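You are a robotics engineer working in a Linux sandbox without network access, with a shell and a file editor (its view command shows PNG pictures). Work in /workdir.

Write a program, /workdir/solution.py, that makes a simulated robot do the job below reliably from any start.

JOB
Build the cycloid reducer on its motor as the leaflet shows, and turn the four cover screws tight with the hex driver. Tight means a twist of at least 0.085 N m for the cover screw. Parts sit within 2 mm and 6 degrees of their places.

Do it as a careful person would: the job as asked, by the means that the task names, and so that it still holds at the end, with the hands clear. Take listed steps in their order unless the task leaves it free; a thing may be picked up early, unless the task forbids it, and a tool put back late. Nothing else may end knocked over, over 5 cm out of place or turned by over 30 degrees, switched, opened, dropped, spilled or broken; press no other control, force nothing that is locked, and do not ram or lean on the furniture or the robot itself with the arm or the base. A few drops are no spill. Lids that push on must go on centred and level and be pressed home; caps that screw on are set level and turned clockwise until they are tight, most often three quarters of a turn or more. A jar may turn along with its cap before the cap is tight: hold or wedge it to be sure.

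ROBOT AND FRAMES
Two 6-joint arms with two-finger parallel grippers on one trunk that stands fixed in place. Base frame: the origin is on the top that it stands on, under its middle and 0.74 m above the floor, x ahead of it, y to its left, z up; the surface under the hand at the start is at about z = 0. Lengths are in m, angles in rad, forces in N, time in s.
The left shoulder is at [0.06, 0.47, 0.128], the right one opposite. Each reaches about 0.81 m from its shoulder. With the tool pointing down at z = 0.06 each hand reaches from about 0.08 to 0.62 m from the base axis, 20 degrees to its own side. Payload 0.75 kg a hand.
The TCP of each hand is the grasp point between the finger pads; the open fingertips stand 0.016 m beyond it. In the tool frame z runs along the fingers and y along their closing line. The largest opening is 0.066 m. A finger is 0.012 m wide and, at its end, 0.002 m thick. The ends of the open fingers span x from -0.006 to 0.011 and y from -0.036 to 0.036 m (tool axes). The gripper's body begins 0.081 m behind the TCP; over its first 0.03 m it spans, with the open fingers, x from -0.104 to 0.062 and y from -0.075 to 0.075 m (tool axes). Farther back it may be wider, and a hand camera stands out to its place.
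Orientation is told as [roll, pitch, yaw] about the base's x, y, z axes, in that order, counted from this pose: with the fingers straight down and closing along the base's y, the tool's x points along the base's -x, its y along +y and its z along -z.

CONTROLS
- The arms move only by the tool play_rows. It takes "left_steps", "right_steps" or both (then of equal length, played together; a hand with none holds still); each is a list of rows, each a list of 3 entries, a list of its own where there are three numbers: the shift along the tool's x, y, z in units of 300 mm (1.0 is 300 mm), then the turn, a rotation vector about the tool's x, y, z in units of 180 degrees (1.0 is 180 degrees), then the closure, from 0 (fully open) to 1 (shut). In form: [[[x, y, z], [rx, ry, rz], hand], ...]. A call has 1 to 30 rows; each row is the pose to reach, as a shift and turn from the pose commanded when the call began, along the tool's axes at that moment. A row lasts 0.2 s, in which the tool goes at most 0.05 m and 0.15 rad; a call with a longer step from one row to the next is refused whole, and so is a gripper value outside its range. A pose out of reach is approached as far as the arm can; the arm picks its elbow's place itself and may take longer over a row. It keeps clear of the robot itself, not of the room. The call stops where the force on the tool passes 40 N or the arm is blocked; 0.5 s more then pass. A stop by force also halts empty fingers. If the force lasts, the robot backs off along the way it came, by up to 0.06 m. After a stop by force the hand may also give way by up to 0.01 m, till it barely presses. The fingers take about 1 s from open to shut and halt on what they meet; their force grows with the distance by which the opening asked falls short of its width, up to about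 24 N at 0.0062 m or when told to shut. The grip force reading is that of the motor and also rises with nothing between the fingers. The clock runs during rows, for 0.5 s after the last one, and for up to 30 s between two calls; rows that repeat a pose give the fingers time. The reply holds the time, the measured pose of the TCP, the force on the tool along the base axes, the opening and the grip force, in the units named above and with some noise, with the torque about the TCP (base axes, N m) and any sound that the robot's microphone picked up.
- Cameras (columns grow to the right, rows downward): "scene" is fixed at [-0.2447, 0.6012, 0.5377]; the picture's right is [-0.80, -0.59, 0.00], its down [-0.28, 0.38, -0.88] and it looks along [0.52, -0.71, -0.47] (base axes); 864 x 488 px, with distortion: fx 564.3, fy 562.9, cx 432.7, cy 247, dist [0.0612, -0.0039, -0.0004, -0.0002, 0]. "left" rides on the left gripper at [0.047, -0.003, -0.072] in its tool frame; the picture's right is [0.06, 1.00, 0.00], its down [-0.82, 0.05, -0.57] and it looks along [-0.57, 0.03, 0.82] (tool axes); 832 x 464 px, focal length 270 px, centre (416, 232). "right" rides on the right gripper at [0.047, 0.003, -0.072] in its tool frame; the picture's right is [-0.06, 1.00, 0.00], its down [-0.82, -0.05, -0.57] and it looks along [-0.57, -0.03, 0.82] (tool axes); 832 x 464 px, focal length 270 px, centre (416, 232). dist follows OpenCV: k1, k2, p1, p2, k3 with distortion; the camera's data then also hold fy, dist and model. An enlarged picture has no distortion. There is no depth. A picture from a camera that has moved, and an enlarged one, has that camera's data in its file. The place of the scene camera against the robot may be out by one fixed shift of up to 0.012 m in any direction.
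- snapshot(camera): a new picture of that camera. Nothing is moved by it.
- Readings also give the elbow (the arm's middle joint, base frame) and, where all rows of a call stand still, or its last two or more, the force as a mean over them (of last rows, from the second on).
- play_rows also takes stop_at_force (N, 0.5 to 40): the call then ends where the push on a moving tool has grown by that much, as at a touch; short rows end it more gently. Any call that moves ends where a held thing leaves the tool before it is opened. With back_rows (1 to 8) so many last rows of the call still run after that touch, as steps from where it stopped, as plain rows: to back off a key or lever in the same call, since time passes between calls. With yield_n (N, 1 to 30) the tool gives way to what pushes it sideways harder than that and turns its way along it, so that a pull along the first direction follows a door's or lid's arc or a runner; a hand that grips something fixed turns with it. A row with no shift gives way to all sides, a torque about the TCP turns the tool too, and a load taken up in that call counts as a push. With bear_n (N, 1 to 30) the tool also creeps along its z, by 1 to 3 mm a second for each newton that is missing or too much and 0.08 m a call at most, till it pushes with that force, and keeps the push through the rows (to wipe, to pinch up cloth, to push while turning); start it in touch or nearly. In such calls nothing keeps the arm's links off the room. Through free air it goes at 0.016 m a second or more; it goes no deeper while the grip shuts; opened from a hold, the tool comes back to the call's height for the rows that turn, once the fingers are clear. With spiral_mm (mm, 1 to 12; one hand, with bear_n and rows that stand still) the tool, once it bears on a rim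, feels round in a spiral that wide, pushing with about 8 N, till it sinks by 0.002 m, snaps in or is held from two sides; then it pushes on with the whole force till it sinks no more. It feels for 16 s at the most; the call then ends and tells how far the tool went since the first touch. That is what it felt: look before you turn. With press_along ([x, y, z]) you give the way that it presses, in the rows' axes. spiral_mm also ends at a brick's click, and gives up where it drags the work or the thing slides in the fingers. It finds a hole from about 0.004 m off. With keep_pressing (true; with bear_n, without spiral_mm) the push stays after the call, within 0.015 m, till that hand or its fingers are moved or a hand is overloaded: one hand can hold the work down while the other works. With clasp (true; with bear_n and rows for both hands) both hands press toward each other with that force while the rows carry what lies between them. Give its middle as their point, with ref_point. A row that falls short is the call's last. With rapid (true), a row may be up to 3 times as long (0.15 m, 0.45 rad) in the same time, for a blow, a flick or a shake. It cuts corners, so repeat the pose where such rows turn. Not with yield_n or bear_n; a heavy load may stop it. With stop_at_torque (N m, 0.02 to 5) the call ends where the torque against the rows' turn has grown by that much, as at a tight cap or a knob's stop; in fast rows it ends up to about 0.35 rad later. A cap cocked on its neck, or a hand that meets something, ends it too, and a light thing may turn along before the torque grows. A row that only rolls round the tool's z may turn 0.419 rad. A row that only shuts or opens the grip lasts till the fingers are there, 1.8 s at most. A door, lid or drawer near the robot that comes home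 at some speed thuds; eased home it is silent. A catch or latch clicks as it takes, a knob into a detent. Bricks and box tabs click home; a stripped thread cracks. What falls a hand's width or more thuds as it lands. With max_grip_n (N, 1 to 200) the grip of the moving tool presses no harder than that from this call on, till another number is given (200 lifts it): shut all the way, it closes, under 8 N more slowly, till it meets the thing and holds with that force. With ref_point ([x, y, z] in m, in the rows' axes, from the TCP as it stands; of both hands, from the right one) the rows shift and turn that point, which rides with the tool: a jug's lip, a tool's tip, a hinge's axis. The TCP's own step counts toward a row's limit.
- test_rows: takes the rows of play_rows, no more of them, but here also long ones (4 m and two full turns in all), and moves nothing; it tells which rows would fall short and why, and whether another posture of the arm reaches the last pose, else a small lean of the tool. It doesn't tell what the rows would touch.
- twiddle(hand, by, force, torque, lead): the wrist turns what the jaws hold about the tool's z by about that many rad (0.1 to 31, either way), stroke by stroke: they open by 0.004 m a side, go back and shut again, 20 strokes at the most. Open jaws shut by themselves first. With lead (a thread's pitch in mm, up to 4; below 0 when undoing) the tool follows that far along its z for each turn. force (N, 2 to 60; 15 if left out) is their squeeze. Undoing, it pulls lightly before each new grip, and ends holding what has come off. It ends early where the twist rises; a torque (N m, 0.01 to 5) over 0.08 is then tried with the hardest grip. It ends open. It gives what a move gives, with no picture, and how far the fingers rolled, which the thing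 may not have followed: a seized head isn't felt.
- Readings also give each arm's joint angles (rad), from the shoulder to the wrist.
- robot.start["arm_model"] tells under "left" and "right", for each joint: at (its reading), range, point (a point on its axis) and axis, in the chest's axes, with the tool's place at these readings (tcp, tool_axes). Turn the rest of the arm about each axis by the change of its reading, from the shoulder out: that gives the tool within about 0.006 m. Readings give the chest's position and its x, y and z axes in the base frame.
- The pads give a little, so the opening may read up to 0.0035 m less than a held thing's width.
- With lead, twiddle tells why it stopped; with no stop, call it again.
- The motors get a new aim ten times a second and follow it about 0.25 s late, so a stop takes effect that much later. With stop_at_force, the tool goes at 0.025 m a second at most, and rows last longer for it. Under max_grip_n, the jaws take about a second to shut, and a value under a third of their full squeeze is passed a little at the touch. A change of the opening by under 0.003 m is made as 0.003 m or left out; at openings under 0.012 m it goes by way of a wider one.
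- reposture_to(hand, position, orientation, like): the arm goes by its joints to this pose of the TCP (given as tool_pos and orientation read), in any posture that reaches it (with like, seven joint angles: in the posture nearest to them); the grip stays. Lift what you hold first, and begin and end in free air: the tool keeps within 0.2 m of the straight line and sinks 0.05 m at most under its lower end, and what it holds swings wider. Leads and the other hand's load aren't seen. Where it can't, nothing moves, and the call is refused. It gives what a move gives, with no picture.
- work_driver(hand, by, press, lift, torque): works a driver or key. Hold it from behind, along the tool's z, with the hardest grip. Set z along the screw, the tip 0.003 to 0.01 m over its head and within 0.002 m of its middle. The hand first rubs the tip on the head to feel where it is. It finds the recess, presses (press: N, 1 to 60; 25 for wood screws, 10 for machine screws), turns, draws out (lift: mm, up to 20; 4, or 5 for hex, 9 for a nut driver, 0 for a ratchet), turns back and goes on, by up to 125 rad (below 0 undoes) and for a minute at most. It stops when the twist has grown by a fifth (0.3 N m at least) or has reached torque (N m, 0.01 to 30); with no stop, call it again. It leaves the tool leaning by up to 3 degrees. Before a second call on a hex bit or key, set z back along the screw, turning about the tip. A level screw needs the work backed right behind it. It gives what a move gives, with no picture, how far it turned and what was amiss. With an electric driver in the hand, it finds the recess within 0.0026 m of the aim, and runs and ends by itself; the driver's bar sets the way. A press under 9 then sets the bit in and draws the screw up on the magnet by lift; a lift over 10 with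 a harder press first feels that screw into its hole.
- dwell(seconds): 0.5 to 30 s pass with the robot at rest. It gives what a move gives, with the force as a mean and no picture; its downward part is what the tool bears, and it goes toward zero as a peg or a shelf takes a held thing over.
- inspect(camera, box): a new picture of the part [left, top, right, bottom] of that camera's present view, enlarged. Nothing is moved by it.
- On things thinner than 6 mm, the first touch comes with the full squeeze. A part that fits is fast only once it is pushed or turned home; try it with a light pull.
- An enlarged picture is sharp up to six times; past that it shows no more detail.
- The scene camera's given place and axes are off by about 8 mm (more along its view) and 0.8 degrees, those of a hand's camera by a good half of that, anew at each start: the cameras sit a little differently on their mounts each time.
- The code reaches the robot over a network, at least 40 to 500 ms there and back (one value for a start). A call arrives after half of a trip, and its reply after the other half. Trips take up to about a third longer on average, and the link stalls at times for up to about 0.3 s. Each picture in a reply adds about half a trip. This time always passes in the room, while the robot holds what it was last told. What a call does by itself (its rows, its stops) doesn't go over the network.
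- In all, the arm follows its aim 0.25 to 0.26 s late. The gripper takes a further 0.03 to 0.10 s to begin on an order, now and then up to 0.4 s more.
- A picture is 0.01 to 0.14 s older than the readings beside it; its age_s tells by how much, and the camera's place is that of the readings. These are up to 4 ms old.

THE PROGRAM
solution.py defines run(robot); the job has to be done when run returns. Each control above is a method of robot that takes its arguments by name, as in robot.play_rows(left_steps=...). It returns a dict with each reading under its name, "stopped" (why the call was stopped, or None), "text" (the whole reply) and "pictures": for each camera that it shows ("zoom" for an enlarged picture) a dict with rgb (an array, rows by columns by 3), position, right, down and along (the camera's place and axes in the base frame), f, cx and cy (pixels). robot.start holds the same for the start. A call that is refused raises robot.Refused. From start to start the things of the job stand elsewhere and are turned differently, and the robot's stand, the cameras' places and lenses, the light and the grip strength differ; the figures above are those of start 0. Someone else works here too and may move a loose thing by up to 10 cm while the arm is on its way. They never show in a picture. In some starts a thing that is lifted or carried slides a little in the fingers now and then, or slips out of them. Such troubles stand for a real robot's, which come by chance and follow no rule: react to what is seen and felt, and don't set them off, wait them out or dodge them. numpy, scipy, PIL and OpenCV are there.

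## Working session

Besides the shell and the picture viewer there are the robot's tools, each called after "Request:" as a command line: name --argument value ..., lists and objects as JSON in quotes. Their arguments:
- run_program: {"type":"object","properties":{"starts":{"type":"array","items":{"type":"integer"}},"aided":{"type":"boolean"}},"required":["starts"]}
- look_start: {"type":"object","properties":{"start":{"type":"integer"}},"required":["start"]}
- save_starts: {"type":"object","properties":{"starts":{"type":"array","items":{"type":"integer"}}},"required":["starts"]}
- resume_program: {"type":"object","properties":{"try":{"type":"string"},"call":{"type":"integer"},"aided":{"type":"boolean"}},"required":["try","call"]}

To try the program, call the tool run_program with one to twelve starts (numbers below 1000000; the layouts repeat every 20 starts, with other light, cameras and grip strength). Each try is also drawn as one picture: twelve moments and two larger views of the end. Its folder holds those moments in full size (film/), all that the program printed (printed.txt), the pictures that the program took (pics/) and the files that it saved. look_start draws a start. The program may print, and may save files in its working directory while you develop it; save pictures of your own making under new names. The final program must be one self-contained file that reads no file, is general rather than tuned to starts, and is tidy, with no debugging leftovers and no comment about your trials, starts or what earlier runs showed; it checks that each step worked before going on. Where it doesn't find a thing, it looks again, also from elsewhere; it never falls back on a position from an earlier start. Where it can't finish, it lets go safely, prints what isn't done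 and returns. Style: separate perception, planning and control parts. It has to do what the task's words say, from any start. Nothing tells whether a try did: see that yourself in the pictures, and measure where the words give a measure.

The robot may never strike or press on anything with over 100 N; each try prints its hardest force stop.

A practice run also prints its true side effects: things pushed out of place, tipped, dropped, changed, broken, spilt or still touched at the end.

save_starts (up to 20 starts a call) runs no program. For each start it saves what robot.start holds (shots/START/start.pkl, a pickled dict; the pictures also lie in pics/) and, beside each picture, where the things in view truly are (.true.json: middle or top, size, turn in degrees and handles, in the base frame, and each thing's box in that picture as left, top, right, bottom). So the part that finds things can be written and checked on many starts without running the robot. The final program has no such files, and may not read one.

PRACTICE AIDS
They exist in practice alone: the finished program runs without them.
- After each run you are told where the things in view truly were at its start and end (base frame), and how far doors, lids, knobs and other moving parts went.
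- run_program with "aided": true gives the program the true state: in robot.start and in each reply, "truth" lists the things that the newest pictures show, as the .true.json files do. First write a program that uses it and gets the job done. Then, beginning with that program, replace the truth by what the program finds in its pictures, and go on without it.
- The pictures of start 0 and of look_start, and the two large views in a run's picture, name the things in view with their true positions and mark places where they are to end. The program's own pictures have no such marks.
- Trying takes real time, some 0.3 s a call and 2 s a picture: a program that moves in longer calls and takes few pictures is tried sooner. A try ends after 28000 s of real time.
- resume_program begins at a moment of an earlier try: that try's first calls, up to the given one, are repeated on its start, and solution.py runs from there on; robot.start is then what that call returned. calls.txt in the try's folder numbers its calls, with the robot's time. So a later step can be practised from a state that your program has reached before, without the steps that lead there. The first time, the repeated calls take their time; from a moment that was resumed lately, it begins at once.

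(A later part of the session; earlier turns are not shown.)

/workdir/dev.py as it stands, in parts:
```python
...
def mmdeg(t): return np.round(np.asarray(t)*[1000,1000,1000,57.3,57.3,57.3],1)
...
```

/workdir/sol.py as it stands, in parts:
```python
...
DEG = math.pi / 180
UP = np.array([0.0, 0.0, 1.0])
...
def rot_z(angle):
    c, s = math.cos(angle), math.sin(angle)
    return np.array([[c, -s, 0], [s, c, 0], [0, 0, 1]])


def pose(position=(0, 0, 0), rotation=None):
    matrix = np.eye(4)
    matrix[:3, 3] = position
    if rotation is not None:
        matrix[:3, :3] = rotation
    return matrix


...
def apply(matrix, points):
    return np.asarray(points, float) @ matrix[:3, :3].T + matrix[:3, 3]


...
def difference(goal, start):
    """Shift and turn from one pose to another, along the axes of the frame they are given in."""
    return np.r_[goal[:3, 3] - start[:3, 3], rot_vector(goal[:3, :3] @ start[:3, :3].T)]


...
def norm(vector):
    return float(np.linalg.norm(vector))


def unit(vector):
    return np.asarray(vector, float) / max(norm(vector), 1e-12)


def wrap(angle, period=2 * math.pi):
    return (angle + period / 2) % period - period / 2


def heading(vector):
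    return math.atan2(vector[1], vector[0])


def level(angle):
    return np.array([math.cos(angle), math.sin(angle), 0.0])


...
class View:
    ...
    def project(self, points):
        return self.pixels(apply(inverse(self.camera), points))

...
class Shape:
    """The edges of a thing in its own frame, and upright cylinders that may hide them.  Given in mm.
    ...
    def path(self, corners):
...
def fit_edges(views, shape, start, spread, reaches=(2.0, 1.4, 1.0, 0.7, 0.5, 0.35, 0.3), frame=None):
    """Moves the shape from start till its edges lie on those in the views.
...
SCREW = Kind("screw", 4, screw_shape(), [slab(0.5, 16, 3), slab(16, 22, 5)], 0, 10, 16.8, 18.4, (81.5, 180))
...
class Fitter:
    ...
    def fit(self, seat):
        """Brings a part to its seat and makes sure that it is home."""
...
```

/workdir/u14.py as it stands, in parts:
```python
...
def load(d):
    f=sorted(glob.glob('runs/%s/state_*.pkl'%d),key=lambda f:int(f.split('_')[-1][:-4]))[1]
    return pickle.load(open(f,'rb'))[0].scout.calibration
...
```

```bash
cd /workdir; grep -v "held_driver\|sink" runs/053_start7/log.txt | cut -c1-190 | head -150
```

```text
[713 0s] tighten ===== 4 left
[716 992s]  116_fallen_driver 0.64/605 [ 0.8 -0.5 -0.2 -0.1  0.   0.1] true-err [-4.5 -3.  -0.2] tilt 0 0.1s
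[716 992s]  take right driver at [ 281. -208.   67.] lean 36 cost 0.0
[719 998s]   117_resting_driver 0.70/307 [-0.4  0.7 -0.5  0.3  0.2  0.1] true-err [-4.8 -2.2 -0.7] tilt 0 0.1s
[744 1027s]   lower -> [-0.1 -1.5  0.7 -0.  -0.2 -0. ] F[-1.8, -4.6, -0.7]
[746 1030s]  take -> w 26.0
[751 1039s]  120_assembly 0.81/67 [ 0.4  0.2  1.2 -0.5  0.5 -0.2]  0.4s
[752 1039s]  121_seated_screw 0.83/193 [ 0.1  0.2  6.7 -0.4 -0.1  0. ] true-err [-3.6 -2.2  0.4] tilt 0 0.1s
[759 1047s]      probe before 0.68 [-0.2  0.1  0.  -0.   0.1  0.2] F[7.1, 11.2, 16.5]
[760 1047s]   TEXT snapshot taken
[764 1050s]      probe after 0.74 [-0.9  0.5  0.5  0.4  0.7  0.5] F[2.8, 5.4, 11.5]
[765 1050s]      probe before 0.74 [-0.9  0.5  0.5  0.4  0.7  0.5] F[2.8, 5.4, 11.5]
[767 1053s]      probe after 0.60 [ 0.4 -1.4  0.5 -0.9 -0.1  0.6] F[-2.2, -12.9, -0.3]
[767 1053s]  stroke -> 192>66 miss [0. 0.] peck [ 0.5  0.1 -0.9] end [-0.7  0.2 -4.3] in  top [264.6  69.9 104.5] T [0.105] held [-0.2  0.3 -0.   0.1  0.1 -0.2] w 26.0
[773 1064s]  stroke -> 190>190 miss [0. 0.] peck [0.4 0.6 0.2] end [0.4 0.6 0.2] OUT  top [264.6  69.9 104.5] T [0.105] held [-0.1 -0.7  0.3 -0.6  0.1  0.2] w 26.0
[780 1072s]      probe before 0.70 [-0.3 -0.4  0.4 -0.4  0.3  0.5] F[6.8, 7.7, 15.8]
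[781 1072s]   TEXT snapshot taken
[785 1075s]      probe after 0.71 [-0.4 -0.4  0.5 -0.3  0.3  0.7] F[4.1, 9.3, 13.7]
[785 1075s]  stroke -> 190>130 miss [0. 0.] peck [ 1.2 -0.9 -0.2] end [ 1.5 -0.  -0.4] OUT  top [264.6  69.9 104.5] T [0.105] held [-0.2 -0.7  0.3 -0.6  0.1  0.1] w 26.0
[792 1085s]      probe before 0.70 [-0.7 -0.   0.5 -0.1  0.6  0.5] F[6.8, 11.5, 16.0]
[794 1087s]      probe after 0.73 [-1.   0.1  0.8 -0.   0.7  0.7] F[3.5, 9.5, 11.5]
[795 1087s]      probe before 0.73 [-0.9  0.   0.8 -0.   0.7  0.7] F[3.5, 9.5, 11.5]
[797 1090s]      probe after 0.62 [-0.3 -1.1  0.8 -0.9  0.3  0.8] F[-1.7, -14.7, -2.0]
[797 1090s]  stroke -> 190>66 miss [1. 0.] peck [-1.   1.  -0.2] end [-1.1 -0.4 -3.7] in  top [264.6  70.3 103.8] T [0.104] held [-0.5 -0.4  0.4 -0.3  0.4  0.2] w 26.0
[804 1102s]      probe before 0.69 [ 0.3 -2.   1.1 -1.6 -0.2  0.8] F[6.6, 10.3, 14.7]
[806 1106s]      probe after 0.62 [ 0.1 -1.6  1.1 -1.3 -0.   1.1] F[-1.2, -12.7, -3.3]
[806 1106s]  stroke -> 190>66 miss [0. 0.] peck [-1.5 -0.9 -3.4] end [ 0.1 -0.4 -3.6] in  top [264.   69.9 103.5] T [0.104] held [-0.1 -1.5  0.7 -1.2  0.   0.5] w 26.0
[813 1117s]      probe before 0.67 [ 0.9 -2.7  1.4 -2.3 -0.8  0.3] F[7.3, 11.7, 13.9]
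[815 1122s]      probe after 0.61 [ 0.8 -3.8  1.6 -3.  -0.5  1.3] F[-0.6, -13.3, -2.8]
[815 1122s]  stroke -> 190>66 miss [0. 0.] peck [-1.  -0.6 -3.8] end [ 0.4  0.6 -3.8] in  top [263.6  69.7 103. ] T [0.104] held [ 0.5 -2.   0.9 -1.7 -0.5  0.7] w 26.0
[822 1134s]      probe before 0.70 [ 0.2 -2.7  1.9 -2.3 -0.2  1.4] F[7.8, 12.2, 13.0]
[824 1139s]      probe after 0.60 [ 0.1 -1.9  2.1 -1.6 -0.1  1.1] F[-1.0, -12.7, -2.4]
[824 1139s]  stroke -> 190>66 miss [0. 0.] peck [-1.1 -0.1 -3.8] end [ 3.6  0.2 -3.7] in  top [263.2  69.7 102.5] T [0.103] held [ 1.3 -3.9  1.5 -3.2 -1.1  0.9] w 26.0
[830 1151s]  stroke -> 190>190 miss [0. 0.] peck [-1.4  1.2  0.6] end [-1.4  1.2  0.6] OUT  top [263.2  69.7 102.5] T [0.103] held [ 1.  -2.8  2.1 -2.4 -0.9  0.8] w 26.0
[837 1164s]  stroke -> 190>66 miss [0. 0.] peck [ 0.1 -0.5 -3.3] end [ 3.1  0.3 -3.5] in  top [263.2  69.5 102.2] T [0.103] held [ 1.  -2.9  2.  -2.4 -0.9  0.6] w 26.0
[843 1175s]  stroke -> 190>190 miss [0. 0.] peck [-1.8  0.7  0.7] end [-1.8  0.7  0.7] OUT  top [263.2  69.5 102.2] T [0.103] held [ 1.  -2.4  2.3 -2.1 -0.9  0.7] w 26.0
[850 1187s]  stroke -> 190>66 miss [0. 0.] peck [ 0.  -0.2 -3.2] end [ 2.8  0.6 -3.7] in  top [263.2  69.4 102. ] T [0.103] held [ 1.1 -2.4  2.3 -2.1 -0.9  0.6] w 26.0
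[857 1203s]  stroke -> 190>66 miss [0. 0.] peck [ 0.3 -0.9 -3.4] end [ 0.8  1.  -3.7] in  top [263.3  69.  101.7] T [0.103] held [ 1.1 -2.   2.6 -1.7 -1.   0.7] w 26.0
[864 1219s]  stroke -> 190>66 miss [0. 0.] peck [-0.2 -0.2 -3.5] end [ 2.1  0.8 -3.7] in  top [263.3  69.  101.4] T [0.102] held [ 1.6 -3.3  3.  -2.8 -1.4  0.7] w 26.0
[871 1236s]  stroke -> 190>66 miss [0. 0.] peck [ 0.3  0.  -3.6] end [ 3.2  1.  -3.7] in  top [263.4  69.  101.1] T [0.102] held [ 2.  -3.5  3.4 -3.1 -1.7  0.6] w 26.0
[877 1248s]  stroke -> 190>190 miss [0. 0.] peck [1.4 0.3 0.3] end [1.4 0.3 0.3] OUT  top [263.4  69.  101.1] T [0.102] held [ 2.1 -3.1  3.8 -2.7 -1.9  0.7] w 26.0
[884 1262s]  stroke -> 190>66 miss [0. 0.] peck [-0.3  0.8 -3.8] end [ 4.8  1.  -3.9] in  top [263.2  69.3 100.6] T [0.102] held [ 2.1 -3.   3.9 -2.7 -1.8  0.8] w 26.0
[890 1273s]  stroke -> 190>190 miss [0. 0.] peck [-1.   1.3  0.5] end [-1.   1.3  0.5] OUT  top [263.2  69.3 100.6] T [0.101] held [ 1.6 -1.7  4.5 -1.6 -1.4  1.1] w 26.0
[898 1286s]  stroke -> 190>66 miss [0. 0.] peck [ 0.3  0.  -0.9] end [ 0.5  1.1 -3.6] in  top [263.3  69.3 100.3] T [0.101] held [ 1.5 -1.5  4.5 -1.5 -1.4  1.2] w 26.0
[905 1302s]  stroke -> 190>66 miss [0. 0.] peck [ 0.1 -0.3 -3.4] end [ 2.5  0.9 -3.8] in  top [263.4  69.2 100.1] T [0.101] held [ 1.9 -3.2  4.9 -2.9 -1.7  1.3] w 26.0
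[913 1322s]  stroke -> 190>66 miss [0. 0.] peck [-0.3  0.  -3.5] end [ 4.5  1.  -4. ] in  top [263.3  69.2  99.8] T [0.101] held [ 2.2 -3.3  5.3 -3.  -1.9  1.5] w 26.0
[921 1343s]  stroke -> 190>66 miss [0. 0.] peck [ 0.1 -0.1 -3.5] end [ 1.9  0.9 -3.9] in  top [263.3  69.1  99.5] T [0.1] held [ 1.3 -1.8  5.6 -1.8 -1.3  1.3] w 26.0
[929 1362s]  stroke -> 190>66 miss [0. 0.] peck [ 0.1 -0.2 -3.5] end [ 2.   1.1 -3.9] in  top [263.3  69.1  99.2] T [0.1] held [ 1.8 -2.7  6.  -2.6 -1.7  1.1] w 26.0
[937 1382s]  stroke -> 190>66 miss [0. 0.] peck [-0.6  0.7 -4.1] end [ 3.8  1.1 -3.9] in  top [263.1  69.3  98.5] T [0.1] held [ 1.9 -3.   6.4 -2.9 -1.7  1.2] w 26.0
[945 1403s]  stroke -> 190>66 miss [0. 0.] peck [-0.3 -0.1 -3.4] end [ 2.5  1.1 -4. ] in  top [262.9  69.3  98.2] T [0.099] held [ 1.7 -2.9  7.1 -2.8 -1.5  1. ] w 26.0
[953 1427s]  stroke -> 190>66 miss [0. 0.] peck [ 0.1 -0.4 -3.5] end [ 9.1 -3.4 -5.7] in  top [263.   69.1  97.9] T [0.099] held [ 1.7 -3.3  7.8 -3.2 -1.6  0.9] w 26.2
[959 1439s]  stroke -> 190>190 miss [0. 0.] peck [ 0.3  0.8 -0.8] end [ 0.3  0.8 -0.8] OUT  top [263.   69.1  97.9] T [0.099] held [  7.   -2.6  11.1  -7.1  -9.  -10.5] w 25.5
[959 1439s] TROUBLE Trouble("a pose is beyond the right arm's reach")
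[960 1441s] tighten ===== 4 left
[960 1441s]  stow 
[962 1449s]   insert right lean 24
[969 1456s]    lower -> [ 0.8  0.1 39.8 -0.1 -0.5  0.5] F[0.2, 2.3, 15.0]
[970 1460s]    circle -> [-0.2 -0.6 40.  -0.3 -0.1  0.3] F[3.2, 3.2, 8.2] (0.0025, 5)
[971 1465s]    circle -> [-0.8 -1.  39.9  0.  -0.3 -0. ] F[3.3, 6.4, 12.9] (0.003, 8)
[979 1473s]    lower -> [ 0.6  0.3 40.2 -0.1 -0.5  0.4] F[0.8, 4.4, 15.0]
[980 1477s]    circle -> [-0.2  0.  39.7  0.1  0.1  0.1] F[3.9, 4.7, 5.4] (0.0025, 5)
[981 1482s]    circle -> [ 0.2 -0.3 39.5 -0.2 -0.2  0.2] F[3.9, 6.2, 11.2] (0.003, 8)
[1001 1504s]    lower -> [ 0.4 -0.3 -0.  -0.1 -0.2 -0. ] F[1.2, 1.7, 3.2]
[1005 1508s]   156_seated_driver 0.68/341 [-0.4  0.5 -0.5  0.7  0.4  0.9] true-err [-5.2 -1.7 -1.1] tilt 0 0.0s
[1008 1514s]  157_fallen_driver 0.65/605 [ 0.7 -0.7  0.7 -1.  -0.5  0.3] true-err [-4.5 -2.4 -0.5] tilt 0 0.1s
[1008 1514s]  take right driver at [ 280. -207.   67.] lean 36 cost 0.0
[1011 1520s]   158_resting_driver 0.73/301 [-0.6  0.4 -0.3  0.4  0.1  0. ] true-err [-5.1 -2.  -0.8] tilt 0 0.1s
[1036 1548s]   lower -> [-0.1  0.6  1.3 -0.1 -0.  -0.2] F[-1.2, -1.4, 0.1]
[1038 1552s]  take -> w 26.0
[1043 1561s]  161_assembly 0.75/76 [ 0.8 -0.   1.5 -0.3  0.5 -0.2]  0.4s
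[1044 1561s]  162_seated_screw 0.86/193 [ 0.3  0.3  0.9 -0.4 -0.1 -0. ] true-err [-3.4 -2.1  0.6] tilt 0 0.1s
[1051 1569s]   TEXT snapshot taken
[1054 1575s]   TEXT play_rows stopped in row 12 (right hand): the torque grew by the amount asked; the commanded pose is now the measured one
[1054 1575s]  stroke -> 192>132 miss [0. 0.] peck [-0.4  0.4 -0.8] end [-0.8 -1.3 -4.9] OUT STOP top [264.6  70.   99.6] T [0.099] held [-0.   0.2 -0.1  0.  -0.1 -0.6] w 26.0
[1056 1578s]   TEXT play_rows stopped in row 5 (right hand): the torque grew by the amount asked; the commanded pose is now the measured one
[1056 1578s]  resists -> True w 26.0
[1061 1583s]  165_assembly 0.83/81 [ 0.3 -0.   0.8 -0.3  0.5 -0.3]  0.4s
[1062 1583s]  166_seated_screw 0.89/193 [ 0.1  0.1  0.5 -0.5 -0.3 -0. ] true-err [-3.7 -2.3  0.2] tilt 0 0.1s
[1062 1583s] tighten ===== 3 left
[1065 1587s]  168_assembly 0.55/369 [ 0.4  0.4  0.2 -0.5  0.5  0.2]  0.4s
[1066 1587s]  169_seated_screw 0.81/194 [-0.3 -0.3  6.1  0.8 -0.6 -0. ] true-err [-3.6 -2.  -0.9] tilt 0 0.1s
[1073 1597s]  stroke -> 152>92 miss [0. 0.] peck [ 0.3 -0.   0.1] end [ 1.1 -0.2 -0.1] OUT  top [368.3  70.  104.1] T [0.105] held [ 0.3 -0.5  0.1 -0.3 -0.2 -0.4] w 26.0
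[1080 1609s]  stroke -> 152>92 miss [0. 0.] peck [-0.8 -0.4 -0.9] end [-0.2 -0.3 -1.4] OUT  top [368.3  70.  104.1] T [0.105] held [ 0.7 -1.3  0.2 -0.9 -0.5 -0.5] w 26.0
[1087 1621s]  stroke -> 152>92 miss [1. 0.] peck [ 0.1  0.3 -0. ] end [ 1.3  1.1 -0.3] OUT  top [368.3  70.  104.1] T [0.105] held [ 0.9 -1.8  0.2 -1.3 -0.7 -0.6] w 26.0
[1094 1632s]  stroke -> 152>92 miss [-0.8  0.7] peck [ 0.3 -0.4 -1.1] end [ 0.5  0.3 -1.3] OUT  top [368.3  70.  104.1] T [0.105] held [ 1.2 -2.3  0.3 -1.8 -0.9 -0.5] w 26.0
[1101 1644s]  stroke -> 152>92 miss [ 0.1 -1.2] peck [-0.8  0.9 -1.4] end [-1.  -0.7 -1.7] OUT  top [368.3  70.  104.1] T [0.105] held [ 1.  -1.9  0.3 -1.5 -0.8 -0.6] w 26.0
[1108 1656s]  stroke -> 152>92 miss [0.8 1. ] peck [ 0.6 -0.1 -0.3] end [ 3.  -0.5 -0.8] OUT  top [368.3  70.  104.1] T [0.104] held [ 1.3 -2.5  0.4 -2.1 -1.1 -0.7] w 26.0
[1115 1668s]  stroke -> 152>92 miss [-1.4 -0.2] peck [ 0.8 -0.1 -1.8] end [-0.5 -0.5 -2.1] OUT  top [368.3  70.  104.1] T [0.104] held [ 0.6 -1.2  0.5 -1.1 -0.6 -0.6] w 26.0
[1122 1679s]  stroke -> 152>92 miss [ 1.3 -0.8] peck [-0.8 -0.7 -0.7] end [ 1.1 -1.2 -1. ] OUT  top [368.3  70.  104.1] T [0.104] held [ 1.3 -2.3  0.6 -1.9 -1.1 -0.6] w 26.0
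[1129 1692s]  stroke -> 152>92 miss [-0.4  1.5] peck [-2.   2.3 -1. ] end [-0.8  3.  -1.3] OUT  top [368.3  70.  104.1] T [0.104] held [ 0.6 -1.2  0.6 -1.1 -0.5 -0.5] w 26.0
[1133 1697s]  180_assembly 0.53/376 [ 0.4  0.1  0.1 -0.4  0.3  0. ]  0.4s
[1134 1697s]  181_seated_screw 0.81/194 [-0.4 -0.1  5.4  0.2 -0.6  0. ] true-err [-3.7 -2.2 -0.5] tilt 0 0.1s
[1141 1707s]  stroke -> 152>88 miss [0. 0.] peck [-0.5 -0.2 -3.7] end [ 2.8  0.9 -3.9] in  top [368.1  69.7 103.3] T [0.104] held [ 1.3 -2.4  0.8 -2.  -1.1 -0.6] w 26.0
[1147 1716s]  stroke -> 152>150 miss [0. 0.] peck [-1.6  1.4 -0. ] end [-1.6  1.4 -0. ] OUT  top [368.1  69.7 103.3] T [0.104] held [ 0.7 -0.7  0.8 -0.7 -0.6 -0.6] w 26.0
[1154 1727s]  stroke -> 152>88 miss [0. 0.] peck [-0.4 -0.7 -3.8] end [ 0.2 -0.2 -3.7] in  top [367.9  69.5 102.9] T [0.104] held [ 0.5 -0.4  1.  -0.6 -0.6 -0.6] w 26.0
[1161 1738s]  stroke -> 152>88 miss [0. 0.] peck [-0.1 -0.9 -3.5] end [ 1.7  1.2 -3.9] in  top [367.8  69.1 102.8] T [0.104] held [ 1.2 -1.6  1.2 -1.6 -1.1 -0.3] w 26.0
[1168 1750s]  stroke -> 152>88 miss [0. 0.] peck [-0.2 -0.4 -4.2] end [ 1.2  1.  -3.7] in  top [367.8  68.9 102.2] T [0.103] held [ 1.2 -1.7  1.2 -1.5 -1.1 -0.5] w 26.0
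[1175 1763s]  stroke -> 152>88 miss [0. 0.] peck [-0.3 -0.1 -3.3] end [ 3.8  2.4 -3.7] in  top [367.6  68.9 102.1] T [0.103] held [ 2.1 -3.2  1.7 -2.9 -1.8 -0.2] w 26.0
[1182 1775s]  stroke -> 152>88 miss [0. 0.] peck [ 0.   0.1 -3.3] end [ 2.2  1.3 -3.8] in  top [367.6  68.9 102. ] T [0.103] held [ 1.1 -1.8  1.9 -1.7 -1.  -0.5] w 26.0
[1188 1785s]  stroke -> 152>150 miss [0. 0.] peck [-0. -0.  0.] end [-0. -0.  0.] OUT  top [367.6  68.9 102. ] T [0.103] held [ 1.3 -2.3  2.2 -2.1 -1.2 -0.7] w 26.0
[1196 1796s]  stroke -> 152>88 miss [0. 0.] peck [-0.1  0.9 -1.4] end [-1.  -0.6 -3.5] in  top [367.6  69.3 101.6] T [0.103] held [ 0.6 -0.8  2.2 -1.  -0.6 -0.8] w 26.0
[1202 1805s]  stroke -> 152>150 miss [0. 0.] peck [ 1.1 -0.7  0.4] end [ 1.1 -0.7  0.4] OUT  top [367.6  69.3 101.6] T [0.103] held [ 1.4 -2.8  2.8 -2.6 -1.3 -0.9] w 26.0
[1209 1816s]  stroke -> 152>88 miss [0. 0.] peck [ 0.   0.2 -3.4] end [ 3.3  1.2 -3.5] in  top [367.6  69.4 101.5] T [0.103] held [ 1.4 -2.7  2.6 -2.5 -1.3 -1. ] w 26.0
[1216 1828s]  stroke -> 152>88 miss [0. 0.] peck [-0.2 -0.5 -3.7] end [ 1.   0.6 -3.6] in  top [367.6  69.2 101.3] T [0.103] held [ 0.6 -1.2  2.8 -1.3 -0.6 -1.1] w 26.0
[1223 1841s]  stroke -> 152>88 miss [0. 0.] peck [-0.4 -0.3 -3.3] end [ 2.   1.1 -3.6] in  top [367.4  69.1 101.2] T [0.102] held [ 1.1 -2.3  3.1 -2.2 -1.1 -1. ] w 26.0
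[1230 1852s]  stroke -> 152>88 miss [0. 0.] peck [-0.   0.  -3.6] end [ 2.4  1.  -3.7] in  top [367.4  69.1 101. ] T [0.102] held [ 0.8 -2.   3.4 -2.1 -0.9 -1. ] w 26.0
[1236 1862s]  stroke -> 152>150 miss [0. 0.] peck [-1.1  1.7  0.3] end [-1.1  1.7  0.3] OUT  top [367.4  69.1 101. ] T [0.102] held [ 0.6 -1.6  3.7 -1.7 -0.7 -1. ] w 26.0
[1244 1873s]  stroke -> 152>88 miss [0. 0.] peck [ 0.2  0.5 -0.9] end [-0.5 -0.3 -3.5] in  top [367.5  69.3 100.8] T [0.102] held [ 0.5 -1.5  3.7 -1.7 -0.6 -0.9] w 26.0
[1251 1886s]  stroke -> 152>88 miss [0. 0.] peck [-0.  -0.1 -3.4] end [ 3.4  1.4 -3.8] in  top [367.5  69.2 100.7] T [0.102] held [ 1.3 -3.1  4.1 -3.  -1.3 -0.9] w 26.0
[1258 1898s]  stroke -> 152>88 miss [0. 0.] peck [ 0.  -0.4 -3.5] end [ 3.2  1.4 -3.5] in  top [367.5  69.1 100.5] T [0.102] held [ 1.7 -3.   4.3 -2.9 -1.6 -0.9] w 26.0
[1265 1910s]  stroke -> 152>88 miss [0. 0.] peck [-0.1 -0.  -3.8] end [ 1.9  1.4 -3.5] in  top [367.4  69.1 100.2] T [0.102] held [ 1.  -1.6  4.5 -1.8 -1.1 -1. ] w 26.0
[1271 1920s]  stroke -> 152>150 miss [0. 0.] peck [-1.7  1.1  0.4] end [-1.7  1.1  0.4] OUT  top [367.4  69.1 100.2] T [0.101] held [ 0.8 -1.5  4.9 -1.7 -0.9 -0.9] w 26.0
[1278 1930s]  stroke -> 152>88 miss [0. 0.] peck [ 0.3  0.7 -3.3] end [ 1.5  0.5 -3.5] in  top [367.6  69.3 100.1] T [0.101] held [ 0.8 -1.4  4.9 -1.6 -0.9 -0.9] w 26.0
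[1284 1940s]  stroke -> 152>150 miss [0. 0.] peck [-0.8 -0.1  0.3] end [-0.8 -0.1  0.3] OUT  top [367.6  69.3 100.1] T [0.101] held [ 1.2 -2.2  5.  -2.3 -1.3 -0.8] w 26.0
[1291 1950s]  stroke -> 152>88 miss [0. 0.] peck [-0.2 -0.6 -3.7] end [ 0.8  0.7 -3.6] in  top [367.5  69.1  99.8] T [0.101] held [ 0.7 -0.9  5.  -1.3 -0.9 -0.9] w 26.0
[1297 1960s]  stroke -> 152>150 miss [0. 0.] peck [ 1.9 -0.5  0.4] end [ 1.9 -0.5  0.4] OUT  top [367.5  69.1  99.8] T [0.101] held [ 0.9 -1.6  5.4 -2.  -1.  -0.8] w 26.0
[1304 1970s]  stroke -> 152>88 miss [0. 0.] peck [-0.3  0.4 -3.5] end [ 2.   0.7 -3.6] in  top [367.4  69.3  99.7] T [0.101] held [ 0.9 -1.6  5.4 -1.9 -1.  -0.9] w 26.0
[1311 1982s]  stroke -> 152>88 miss [0. 0.] peck [ 0.   0.  -3.5] end [ 2.1  1.  -3.7] in  top [367.4  69.3  99.5] T [0.101] held [ 0.9 -1.5  5.8 -1.9 -1.  -0.8] w 26.0
[1318 1997s]  stroke -> 152>88 miss [0. 0.] peck [-0.  -0.2 -3.7] end [ 1.6  0.6 -3.9] in  top [367.4  69.2  99.3] T [0.101] held [ 0.6 -1.1  6.  -1.5 -0.8 -0.8] w 26.0
[1325 2013s]  stroke -> 152>88 miss [0. 0.] peck [ 0.1  0.2 -3.3] end [ 2.1  0.8 -3.5] in  top [367.5  69.3  99.2] T [0.101] held [ 1.  -1.9  6.4 -2.2 -1.2 -0.6] w 26.0
[1332 2027s]  stroke -> 152>88 miss [0. 0.] peck [ 0.  -0.  -3.7] end [ 1.2  0.5 -3.5] in  top [367.5  69.3  99. ] T [0.1] held [ 1.1 -1.9  6.7 -2.3 -1.2 -0.5] w 26.0
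[1339 2041s]  stroke -> 152>88 miss [0. 0.] peck [-0.1 -0.6 -3.3] end [ 2.3  1.4 -3.4] in  top [367.4  69.   98.9] T [0.1] held [ 1.4 -2.4  7.  -2.7 -1.5 -0.4] w 26.0
[1345 2050s]  stroke -> 152>150 miss [0. 0.] peck [ 2.  -0.2  0.1] end [ 2.  -0.2  0.1] OUT  top [367.4  69.   98.9] T [0.1] held [ 1.7 -2.9  7.3 -3.1 -1.8 -0.3] w 26.0
[1352 2064s]  stroke -> 152>88 miss [0. 0.] peck [ 0.   0.1 -3.6] end [ 1.8  1.  -3.8] in  top [367.4  69.1  98.7] T [0.1] held [ 1.1 -1.9  7.4 -2.3 -1.3 -0.3] w 26.0
[1359 2080s]  stroke -> 152>88 miss [0. 0.] peck [ 0.2  1.  -3.2] end [ 2.2  0.8 -3.8] in  top [367.5  69.5  98.7] T [0.1] held [ 0.9 -2.   7.9 -2.3 -1.1 -0.2] w 26.0
[1365 2089s]  stroke -> 152>150 miss [0. 0.] peck [-1.9  1.6  0.1] end [-1.9  1.6  0.1] OUT  top [367.5  69.5  98.7] T [0.1] held [ 0.4 -1.   7.9 -1.5 -0.6 -0.3] w 26.0
[1372 2102s]  stroke -> 152>88 miss [0. 0.] peck [-0.1 -0.4 -3.8] end [ 0.7  0.4 -3.7] in  top [367.5  69.3  98.3] T [0.1] held [ 0.4 -1.1  7.9 -1.6 -0.7 -0.2] w 26.0
[1379 2117s]  stroke -> 152>88 miss [0. 0.] peck [-0.2 -0.  -3.5] end [ 1.2  0.1 -3.5] in  top [367.4  69.3  98.2] T [0.1] held [ 0.4 -1.4  8.3 -1.8 -0.7 -0.2] w 26.0
[1386 2131s]  stroke -> 152>88 miss [0. 0.] peck [-0.2 -0.2 -3.6] end [ 3.2  1.4 -3.7] in  top [367.3  69.2  98. ] T [0.099] held [ 2.  -3.8  8.7 -3.8 -2.  -0.1] w 26.0
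[1393 2146s]  stroke -> 152>88 miss [0. 0.] peck [ 0.2 -0.2 -3.5] end [ 3.2  1.5 -3.7] in  top [367.4  69.2  97.8] T [0.099] held [ 1.9 -3.8  9.1 -3.8 -1.9 -0. ] w 25.8
[1400 2161s]  stroke -> 152>88 miss [0. 0.] peck [-0.1 -0.3 -3.3] end [ 5.9  1.9 -3.5] in  top [367.4  69.1  97.8] T [0.099] held [ 3.  -5.2  9.5 -5.  -2.8 -0.1] w 26.4
[1407 2177s]  stroke -> 152>88 miss [0. 0.] peck [ 1.8 -0.4 -3.3] end [ 7.2 -1.4 -4.2] in  top [368.1  68.9  97.7] T [0.099] held [ 2.7 -4.   9.9 -3.3 -2.3  4.7] w 23.9
[1412 2184s] TROUBLE Trouble('the driver does not lie in the fingers as it should')
[1413 2186s] tighten ===== 3 left
[1416 2187s]  226_assembly 0.58/465 [ 0.1  0.2  0.1 -0.4  0.1 -0.2]  0.5s
[1417 2187s]  227_seated_screw 0.92/194 [-0.2 -0.1  0.4 -0.1 -0.4  0. ] true-err [-3.6 -2.4 -0.2] tilt 0 0.1s
[1417 2187s] TROUBLE Trouble("a pose is beyond the right arm's reach")
[1418 2190s] tighten ===== 3 left
[1418 2190s]  stow 
[1420 2197s]   insert right lean 25
[1427 2204s]    lower -> [ 1.   0.1 40.2  0.3 -0.4  0.3] F[1.6, 5.0, 15.5]
[1428 2208s]    circle -> [-1.  -0.8 40.4 -0.1  0.1  0.1] F[1.5, 3.5, 7.7] (0.0025, 5)
[1429 2213s]    circle -> [-0.7 -1.4 40.2 -0.1 -0.   0.1] F[3.1, 5.9, 11.7] (0.003, 8)
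[1437 2221s]    lower -> [ 1.5  0.3 40.4  0.1 -0.4  0.7] F[-1.3, -1.1, 14.3]
[1438 2226s]    circle -> [-0.5 -0.3 40.4 -0.2 -0.2  0. ] F[4.0, 5.7, 7.1] (0.0025, 5)
[1439 2230s]    circle -> [-0.2 -0.5 40.4 -0.4 -0.2  0. ] F[4.1, 6.6, 12.0] (0.003, 8)
[1447 2238s]    lower -> [ 1.3  0.2 40.1 -0.  -0.4  0.2] F[1.6, 4.8, 15.8]
[1448 2243s]    circle -> [ 0.2 -0.3 40.2 -0.  -0.3 -0.3] F[4.1, 6.4, 6.5] (0.0025, 5)
[1449 2247s]    circle -> [ 0.8 -1.4 39.6 -0.1 -0.2 -0.3] F[4.9, 6.8, 10.1] (0.003, 8)
[1457 2255s]    lower -> [ 0.6  0.  40.2 -0.1 -0.2  0.5] F[-1.0, 1.9, 15.0]
```

```bash
cd /workdir && grep -n "held_driver" runs/053_start7/log.txt | sed -n '24,36p;74,95p' | cut -c1-150; cat > u32.py <<'E'
from dev import *
import glob
fs=sorted(glob.glob('runs/053_start7/fits/*seated_screw.pkl'))+sorted(glob.glob('runs/052_start7/fits/*seated_screw.pkl'))[-3:]+sorted(glob.glob('runs/04[4-9]_start*/fits/*seated_screw.pkl'))[:3]
ims=[]
for f in fs[:12]:
    n,a,k,P,tr=pickle.load(open(f,'rb'));v=a[0];c=v.project(apply(P,.021*UP));s=v.f/norm(v.camera[:3,3]-P[:3,3])/1000;w=8*s
    im=v.rgb[...,::-1].astype(float);im=(255*np.clip(im/160,0,1)**0.6).astype(np.uint8);z=170/w
    ims.append(cv2.warpAffine(im,np.array([[z,0,-(c[0]-w)*z],[0,z,-(c[1]-w)*z]]),(340,340),flags=cv2.INTER_CUBIC));print(f,'%.1f px/mm'%s)
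while len(ims)<12: ims.append(ims[0]*0)
cv2.imwrite('v/m.png',np.vstack([np.hstack(ims[k:k+4]) for k in (0,4,8)]))
E
python3 u32.py
```

```text
88:[903 1294s]   143_held_driver 0.64/598 [-0.2  0.2  0.3  1.2  0.7  0.1] true-err [-3.3 -1.8 -0.2] tilt 0 0.1s
91:[910 1310s]   144_held_driver 0.61/595 [ 0.  -0.   0.4  0.   0.3  0.2] true-err [-3.4 -2.5 -0.3] tilt 1 0.1s
94:[918 1331s]   145_held_driver 0.59/592 [ 0.2 -0.2  0.5 -0.9 -1.  -0.2] true-err [-3.6 -1.9 -0. ] tilt 2 0.1s
95:[918 1331s]   146_held_driver 0.59/592 [ 0.2 -0.2  0.5 -0.9 -1.  -0.2] true-err [-3.6 -1.9 -0. ] tilt 2 0.4s
98:[926 1351s]   147_held_driver 0.63/589 [-0.1  0.1  0.3  0.6  0.6 -0.2] true-err [-3.5 -2.   0.4] tilt 0 0.1s
101:[934 1371s]   148_held_driver 0.63/589 [-0.  -0.   0.4  0.3  0.1  0.1] true-err [-3.5 -1.8 -0.4] tilt 1 0.1s
104:[942 1391s]   149_held_driver 0.60/588 [-0.  -0.   0.8 -0.  -0.2 -0.2] true-err [-4.  -1.6 -0.3] tilt 1 0.1s
107:[950 1411s]   150_held_driver 0.65/588 [-0.   0.   0.6  0.4  0.2 -0.1] true-err [-3.7 -2.4 -0.1] tilt 0 0.1s
110:[958 1436s]   151_held_driver 0.24/613 [-3.5 -1.1  2.3 -0.7  1.5 -3.1] true-err [-11.2   1.6  -0.3] tilt 7 0.1s
111:[958 1436s]   152_held_driver 0.72/436 [  3.6  -4.8   2.5   1.7   8.1 -11.5] true-err [-4.1 -2.1 -0.1] tilt 7 0.4s
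117:[963 1449s]    153_held_driver 0.70/451 [ 0.1 -0.2 -0.3  0.6  0.1  0. ] true-err [-4.4 -3.2 -1.5] tilt 1 0.1s
122:[973 1466s]    154_held_driver 0.72/446 [-0.2  0.2  0.2  0.7  0.9  0.9] true-err [-4.8 -2.5 -1.8] tilt 2 0.1s
127:[983 1483s]    155_held_driver 0.77/438 [-0.5  0.4  0.6  1.2  1.6  0.8] true-err [-4.3 -2.7 -1.2] tilt 3 0.1s
252:[1289 1945s]   204_held_driver 0.74/599 [ 0.  -0.2  0.  -1.1 -0.  -0.1] true-err [-3.6 -2.5 -0.6] tilt 2 0.1s
255:[1296 1957s]   205_held_driver 0.76/598 [-0.   0.1  0.3  0.6 -0.1  0.1] true-err [-3.5 -2.  -0.6] tilt 0 0.1s
258:[1302 1965s]   206_held_driver 0.76/598 [ 0.   0.   0.  -0.   0.  -0.1] true-err [-3.7 -2.4 -0.2] tilt 1 0.1s
261:[1309 1976s]   207_held_driver 0.74/596 [-0.  -0.   0.4 -0.   0.   0. ] true-err [-3.8 -2.4 -0.9] tilt 1 0.1s
264:[1316 1988s]   208_held_driver 0.75/599 [ 0.  -0.1  0.2 -0.4 -0.1  0. ] true-err [-3.8 -1.8 -0.9] tilt 1 0.1s
267:[1323 2004s]   209_held_driver 0.76/597 [-0.   0.1  0.4  0.8  0.1  0.2] true-err [-3.6 -2.  -0.2] tilt 0 0.1s
270:[1330 2020s]   210_held_driver 0.76/595 [-0.   0.   0.3  0.1  0.1  0.1] true-err [-4.  -2.7 -0.6] tilt 1 0.1s
273:[1337 2034s]   211_held_driver 0.78/593 [0.  0.  0.3 0.5 0.1 0.1] true-err [-3.4 -2.5 -0.1] tilt 0 0.1s
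276:[1344 2048s]   212_held_driver 0.77/593 [-0.   0.1  0.3  0.4  0.1  0.1] true-err [-3.2 -2.4 -0.4] tilt 1 0.1s
279:[1350 2056s]   213_held_driver 0.76/598 [ 0.  -0.1  0.2 -0.9 -0.2 -0.1] true-err [-3.1 -2.3 -0.7] tilt 1 0.1s
282:[1357 2071s]   214_held_driver 0.74/597 [-0.   0.1  0.4 -0.  -0.2  0.1] true-err [-3.9 -2.9 -0.8] tilt 1 0.1s
285:[1364 2086s]   215_held_driver 0.76/601 [ 0.  -0.1  0.1 -0.9 -0.1 -0.1] true-err [-3.8 -2.6 -0.3] tilt 2 0.1s
288:[1370 2094s]   216_held_driver 0.76/601 [-0.  -0.   0.   0.1 -0.   0.1] true-err [-3.6 -2.7 -0.2] tilt 1 0.1s
291:[1377 2109s]   217_held_driver 0.76/602 [ 0.   0.1  0.4  0.3 -0.   0. ] true-err [-4.1 -2.  -0.3] tilt 1 0.1s
294:[1384 2123s]   218_held_driver 0.77/595 [-0.1  0.3  0.3  2.3  0.5  0.1] true-err [-4.1 -2.4 -1. ] tilt 1 0.1s
297:[1391 2138s]   219_held_driver 0.76/592 [ 0.  -0.   0.4 -0.  -0.1  0. ] true-err [-4.  -2.2 -0.9] tilt 1 0.1s
300:[1398 2153s]   220_held_driver 0.77/590 [-0.   0.2  0.3  1.5  0.4 -0.1] true-err [-3.3 -2.3  0.2] tilt 1 0.1s
303:[1405 2169s]   221_held_driver 0.75/602 [ 0.1  0.9  0.5 -1.9  0.4  4.8] true-err [-3.3 -2.5 -0.1] tilt 2 0.1s
306:[1412 2184s]   222_held_driver 0.21/579 [-2.3 -0.1  0.3  0.7  1.4 -1.2] true-err [-6.1  8.  -2.3] tilt 6 0.1s
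307:[1412 2184s]   223_held_driver 0.35/542 [-1.9 -4.3 -4.3  3.8  1.8  8.6] true-err [-5.7  3.8 -6.8] tilt 6 0.6s
310:[1415 2187s]  224_held_driver 0.24/569 [-2.1 -2.  -1.5  0.4  1.7 -1. ] true-err [-6.3  6.2 -3.9] tilt 7 0.1s
311:[1415 2187s]  225_held_driver 0.81/477 [  0.2 -10.8   2.2   6.    3.9  -0.8] true-err [-4.  -2.6 -0.2] tilt 7 0.5s
runs/053_start7/fits/121_seated_screw.pkl 7.6 px/mm
runs/053_start7/fits/162_seated_screw.pkl 7.5 px/mm
runs/053_start7/fits/166_seated_screw.pkl 7.7 px/mm
runs/053_start7/fits/169_seated_screw.pkl 7.6 px/mm
runs/053_start7/fits/181_seated_screw.pkl 7.7 px/mm
runs/053_start7/fits/227_seated_screw.pkl 8.1 px/mm
runs/052_start7/fits/122_seated_screw.pkl 6.5 px/mm
runs/052_start7/fits/146_seated_screw.pkl 6.4 px/mm
runs/052_start7/fits/177_seated_screw.pkl 6.9 px/mm
runs/044_start16/fits/098_seated_screw.pkl 8.7 px/mm
runs/046_start7/fits/090_seated_screw.pkl 8.8 px/mm
runs/046_start7/fits/099_seated_screw.pkl 8.9 px/mm
```

View /workdir/v/m.png

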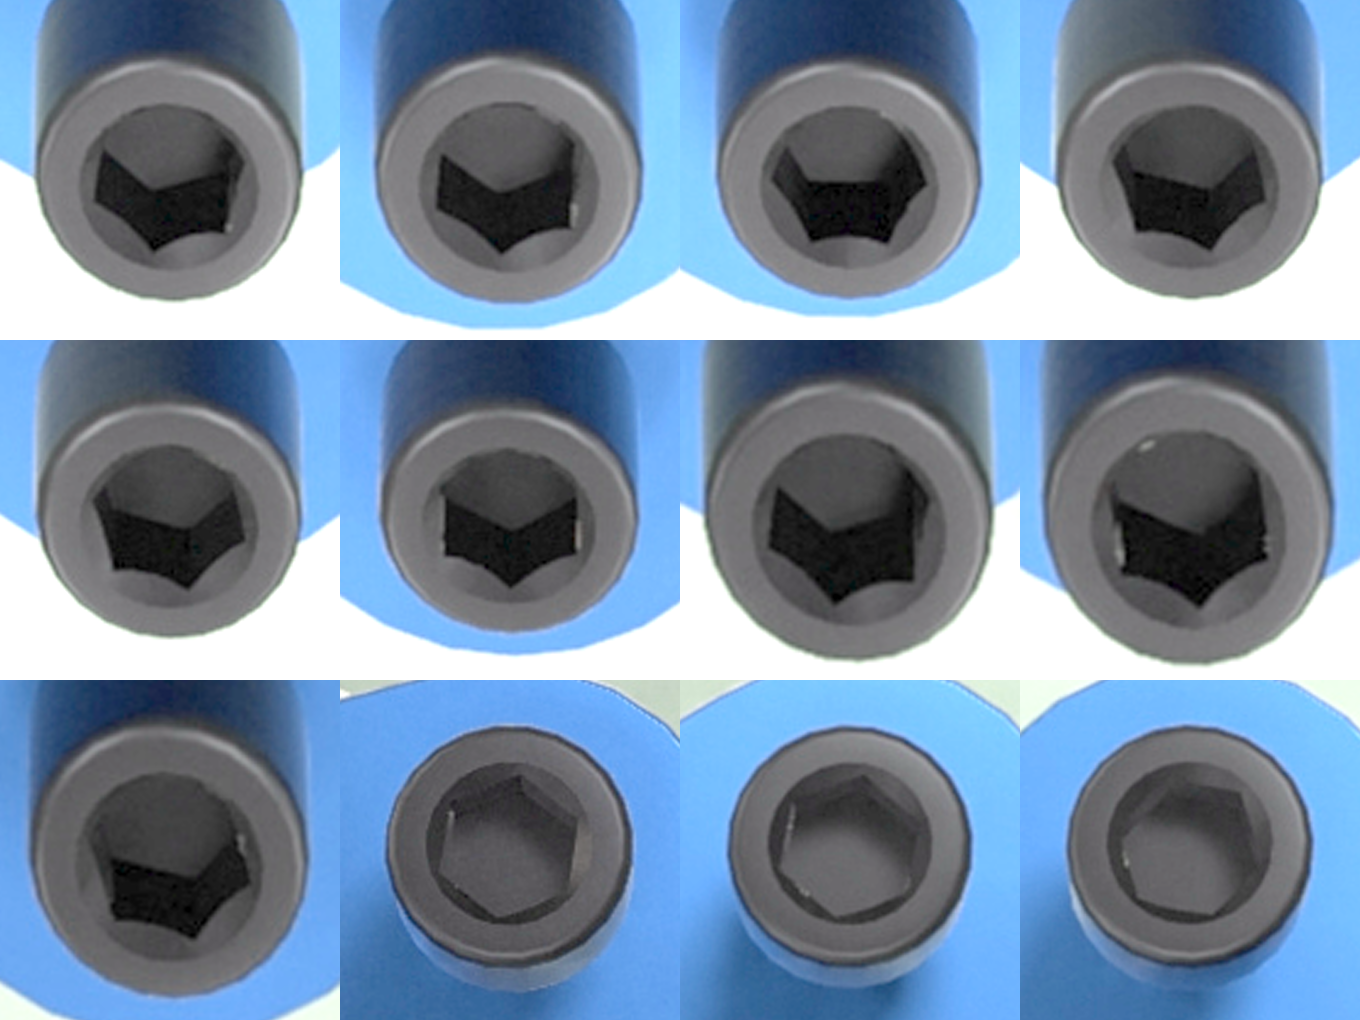

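```bash
cd /workdir && cat > u33.py <<'E'
from dev import *
import glob
def socket_shape(r=2.95,zt=21.4,zf=18.4,dc=.35):
    shape = Shape(0.2)
    shape.path([(r*level(k*math.pi/3) + zf*UP) for k in range(7)])
    return shape.path([(r*(1,.866)[k%2]*level(k*math.pi/6) + (zt+dc*(1-k%2))*UP) for k in range(13)])
def fit_socket(view,head,sh):
    return max((fit_edges([view], sh, head @ pose(rotation=rot_z(turn)), [0.0001]*3+[0.002,0.002,0.1], (0.3,0.2,0.15,0.12), head @ pose(SCREW.height*UP)) for turn in np.arange(8)*7.5*DEG), key=lambda fit: fit.share)
fs=sorted(glob.glob('runs/0[45]*/fits/*seated_screw.pkl'))
data=[pickle.load(open(f,'rb')) for f in fs]
def ev(show=False,**kw):
    sh=socket_shape(**kw);out=[]
    for f,(n,a,k,P,tr) in zip(fs,data):
        r=fit_socket(a[0],P,sh);t=min((t for t in tr if t['name']=='cover screw'),key=lambda t:norm(np.array(t['centre'])-P[:3,3]),default=None)
        if t is None or t['tilt']>3: continue
        e=wrap(heading(r.pose[:3,0])-t['yaw']*DEG,60*DEG)/DEG;el=math.degrees(math.asin(unit(a[0].camera[:3,3]-P[:3,3])[2]));out.append((r.share,e))
        if show: print(f[5:-17],'%.2f err %.1f elev %.0f'%(r.share,e,el),mmdeg(difference(r.pose@pose(.022*UP),P@pose(.022*UP)))[:3])
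    return np.array(out)
for kw in ({},dict(zf=18.0),dict(zf=18.8),dict(r=3.05),dict(r=2.87),dict(zt=21.1),dict(zt=21.6)): o=ev(**kw);print(kw,np.round(o[:,0].mean(),3).item(),np.round(np.median(o[:,1]),1))
ev(True)
E
python3 u33.py
```

```text
{} 0.477 -28.6
{'zf': 18.0} 0.459 -29.1
{'zf': 18.8} 0.552 -28.2
{'r': 3.05} 0.44 16.4
{'r': 2.87} 0.394 12.2
{'zt': 21.1} 0.564 -12.1
{'zt': 21.6} 0.449 -25.8
042_start5/fits/131 0.66 err -29.3 elev 87 [-0. -0.  0.]
044_start16/fits/098 0.51 err -30.0 elev 80 [-0.  0.  0.]
046_start7/fits/090 0.61 err 29.0 elev 81 [ 0. -0.  0.]
046_start7/fits/099 0.54 err 29.1 elev 80 [0. 0. 0.]
046_start7/fits/104 0.45 err 27.1 elev 81 [ 0.1  0.  -0. ]
046_start7/fits/138 0.27 err 27.4 elev 76 [ 0.1 -0.1  0. ]
052_start7/fits/090 0.51 err -28.6 elev 82 [-0.  0.  0.]
052_start7/fits/095 0.60 err 29.4 elev 81 [-0. -0.  0.]
052_start7/fits/100 0.54 err 29.4 elev 81 [ 0. -0.  0.]
052_start7/fits/115 0.60 err -29.9 elev 79 [-0.  0.  0.]
052_start7/fits/122 0.39 err -29.6 elev 55 [ 0.1 -0.1 -0.1]
052_start7/fits/146 0.42 err -29.3 elev 56 [ 0.1 -0.1 -0.1]
052_start7/fits/177 0.43 err 29.3 elev 59 [ 0.  -0.1 -0.1]
053_start7/fits/121 0.40 err -25.8 elev 56 [ 0. -0. -0.]
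053_start7/fits/162 0.35 err -30.0 elev 57 [ 0.  -0.1 -0.1]
053_start7/fits/166 0.43 err -29.0 elev 55 [ 0.1 -0.1 -0.1]
053_start7/fits/169 0.53 err -29.5 elev 56 [-0.  -0.1 -0.1]
053_start7/fits/181 0.46 err -29.9 elev 56 [-0.  -0.1 -0.1]
053_start7/fits/227 0.37 err 29.6 elev 56 [-0.  -0.1 -0.1]
```

```bash
cd /workdir && sed -i 's/-t\[.yaw.\]\*DEG,60/-(t["yaw"]+30)*DEG,60/; /^for kw in/d; /^ev(True)/d' u33.py && cat >> u33.py <<'E'
best=dict(r=2.95,zt=21.1,zf=18.8,dc=.35);sc=lambda kw:ev(**kw)[:,0].mean();b=sc(best)
for it in range(2):
  for k,d in (('r',.03),('zt',.1),('zf',.1),('dc',.1)):
    for s in (1,-1):
        while True:
            t=dict(best);t[k]+=s*d;x=sc(t)
            if x>b+.002: b,best=x,t
            else: break
print(b,best);ev(True,**best)
E
python3 u33.py
```

```text
0.5158476301250364 {'r': 2.98, 'zt': 21.1, 'zf': 18.8, 'dc': 0.35}
042_start5/fits/131 0.71 err -0.1 elev 87 [ 0. -0.  0.]
044_start16/fits/098 0.70 err -0.3 elev 80 [0. 0. 0.]
046_start7/fits/090 0.68 err 0.2 elev 81 [0. 0. 0.]
046_start7/fits/099 0.59 err -0.9 elev 80 [0. 0. 0.]
046_start7/fits/104 0.46 err -0.2 elev 81 [-0.  0. -0.]
046_start7/fits/138 0.29 err 13.5 elev 76 [-0.   0.1 -0. ]
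052_start7/fits/090 0.54 err 0.7 elev 82 [ 0.  0. -0.]
052_start7/fits/095 0.61 err 0.5 elev 81 [ 0. -0. -0.]
052_start7/fits/100 0.56 err -0.5 elev 81 [-0. -0. -0.]
052_start7/fits/115 0.70 err 1.4 elev 79 [ 0.  0. -0.]
052_start7/fits/122 0.50 err -0.1 elev 55 [0. 0. 0.]
052_start7/fits/146 0.44 err -0.2 elev 56 [ 0.1  0.  -0. ]
052_start7/fits/177 0.41 err 0.6 elev 59 [-0. -0. -0.]
053_start7/fits/121 0.46 err -1.2 elev 56 [-0.  0.  0.]
053_start7/fits/162 0.39 err -0.7 elev 57 [ 0.1  0.  -0. ]
053_start7/fits/166 0.36 err -0.2 elev 55 [0. 0. 0.]
053_start7/fits/169 0.52 err 0.2 elev 56 [-0.  0.  0.]
053_start7/fits/181 0.44 err -0.7 elev 56 [-0.  0. -0.]
053_start7/fits/227 0.43 err 0.6 elev 56 [-0.  0.  0.]
```

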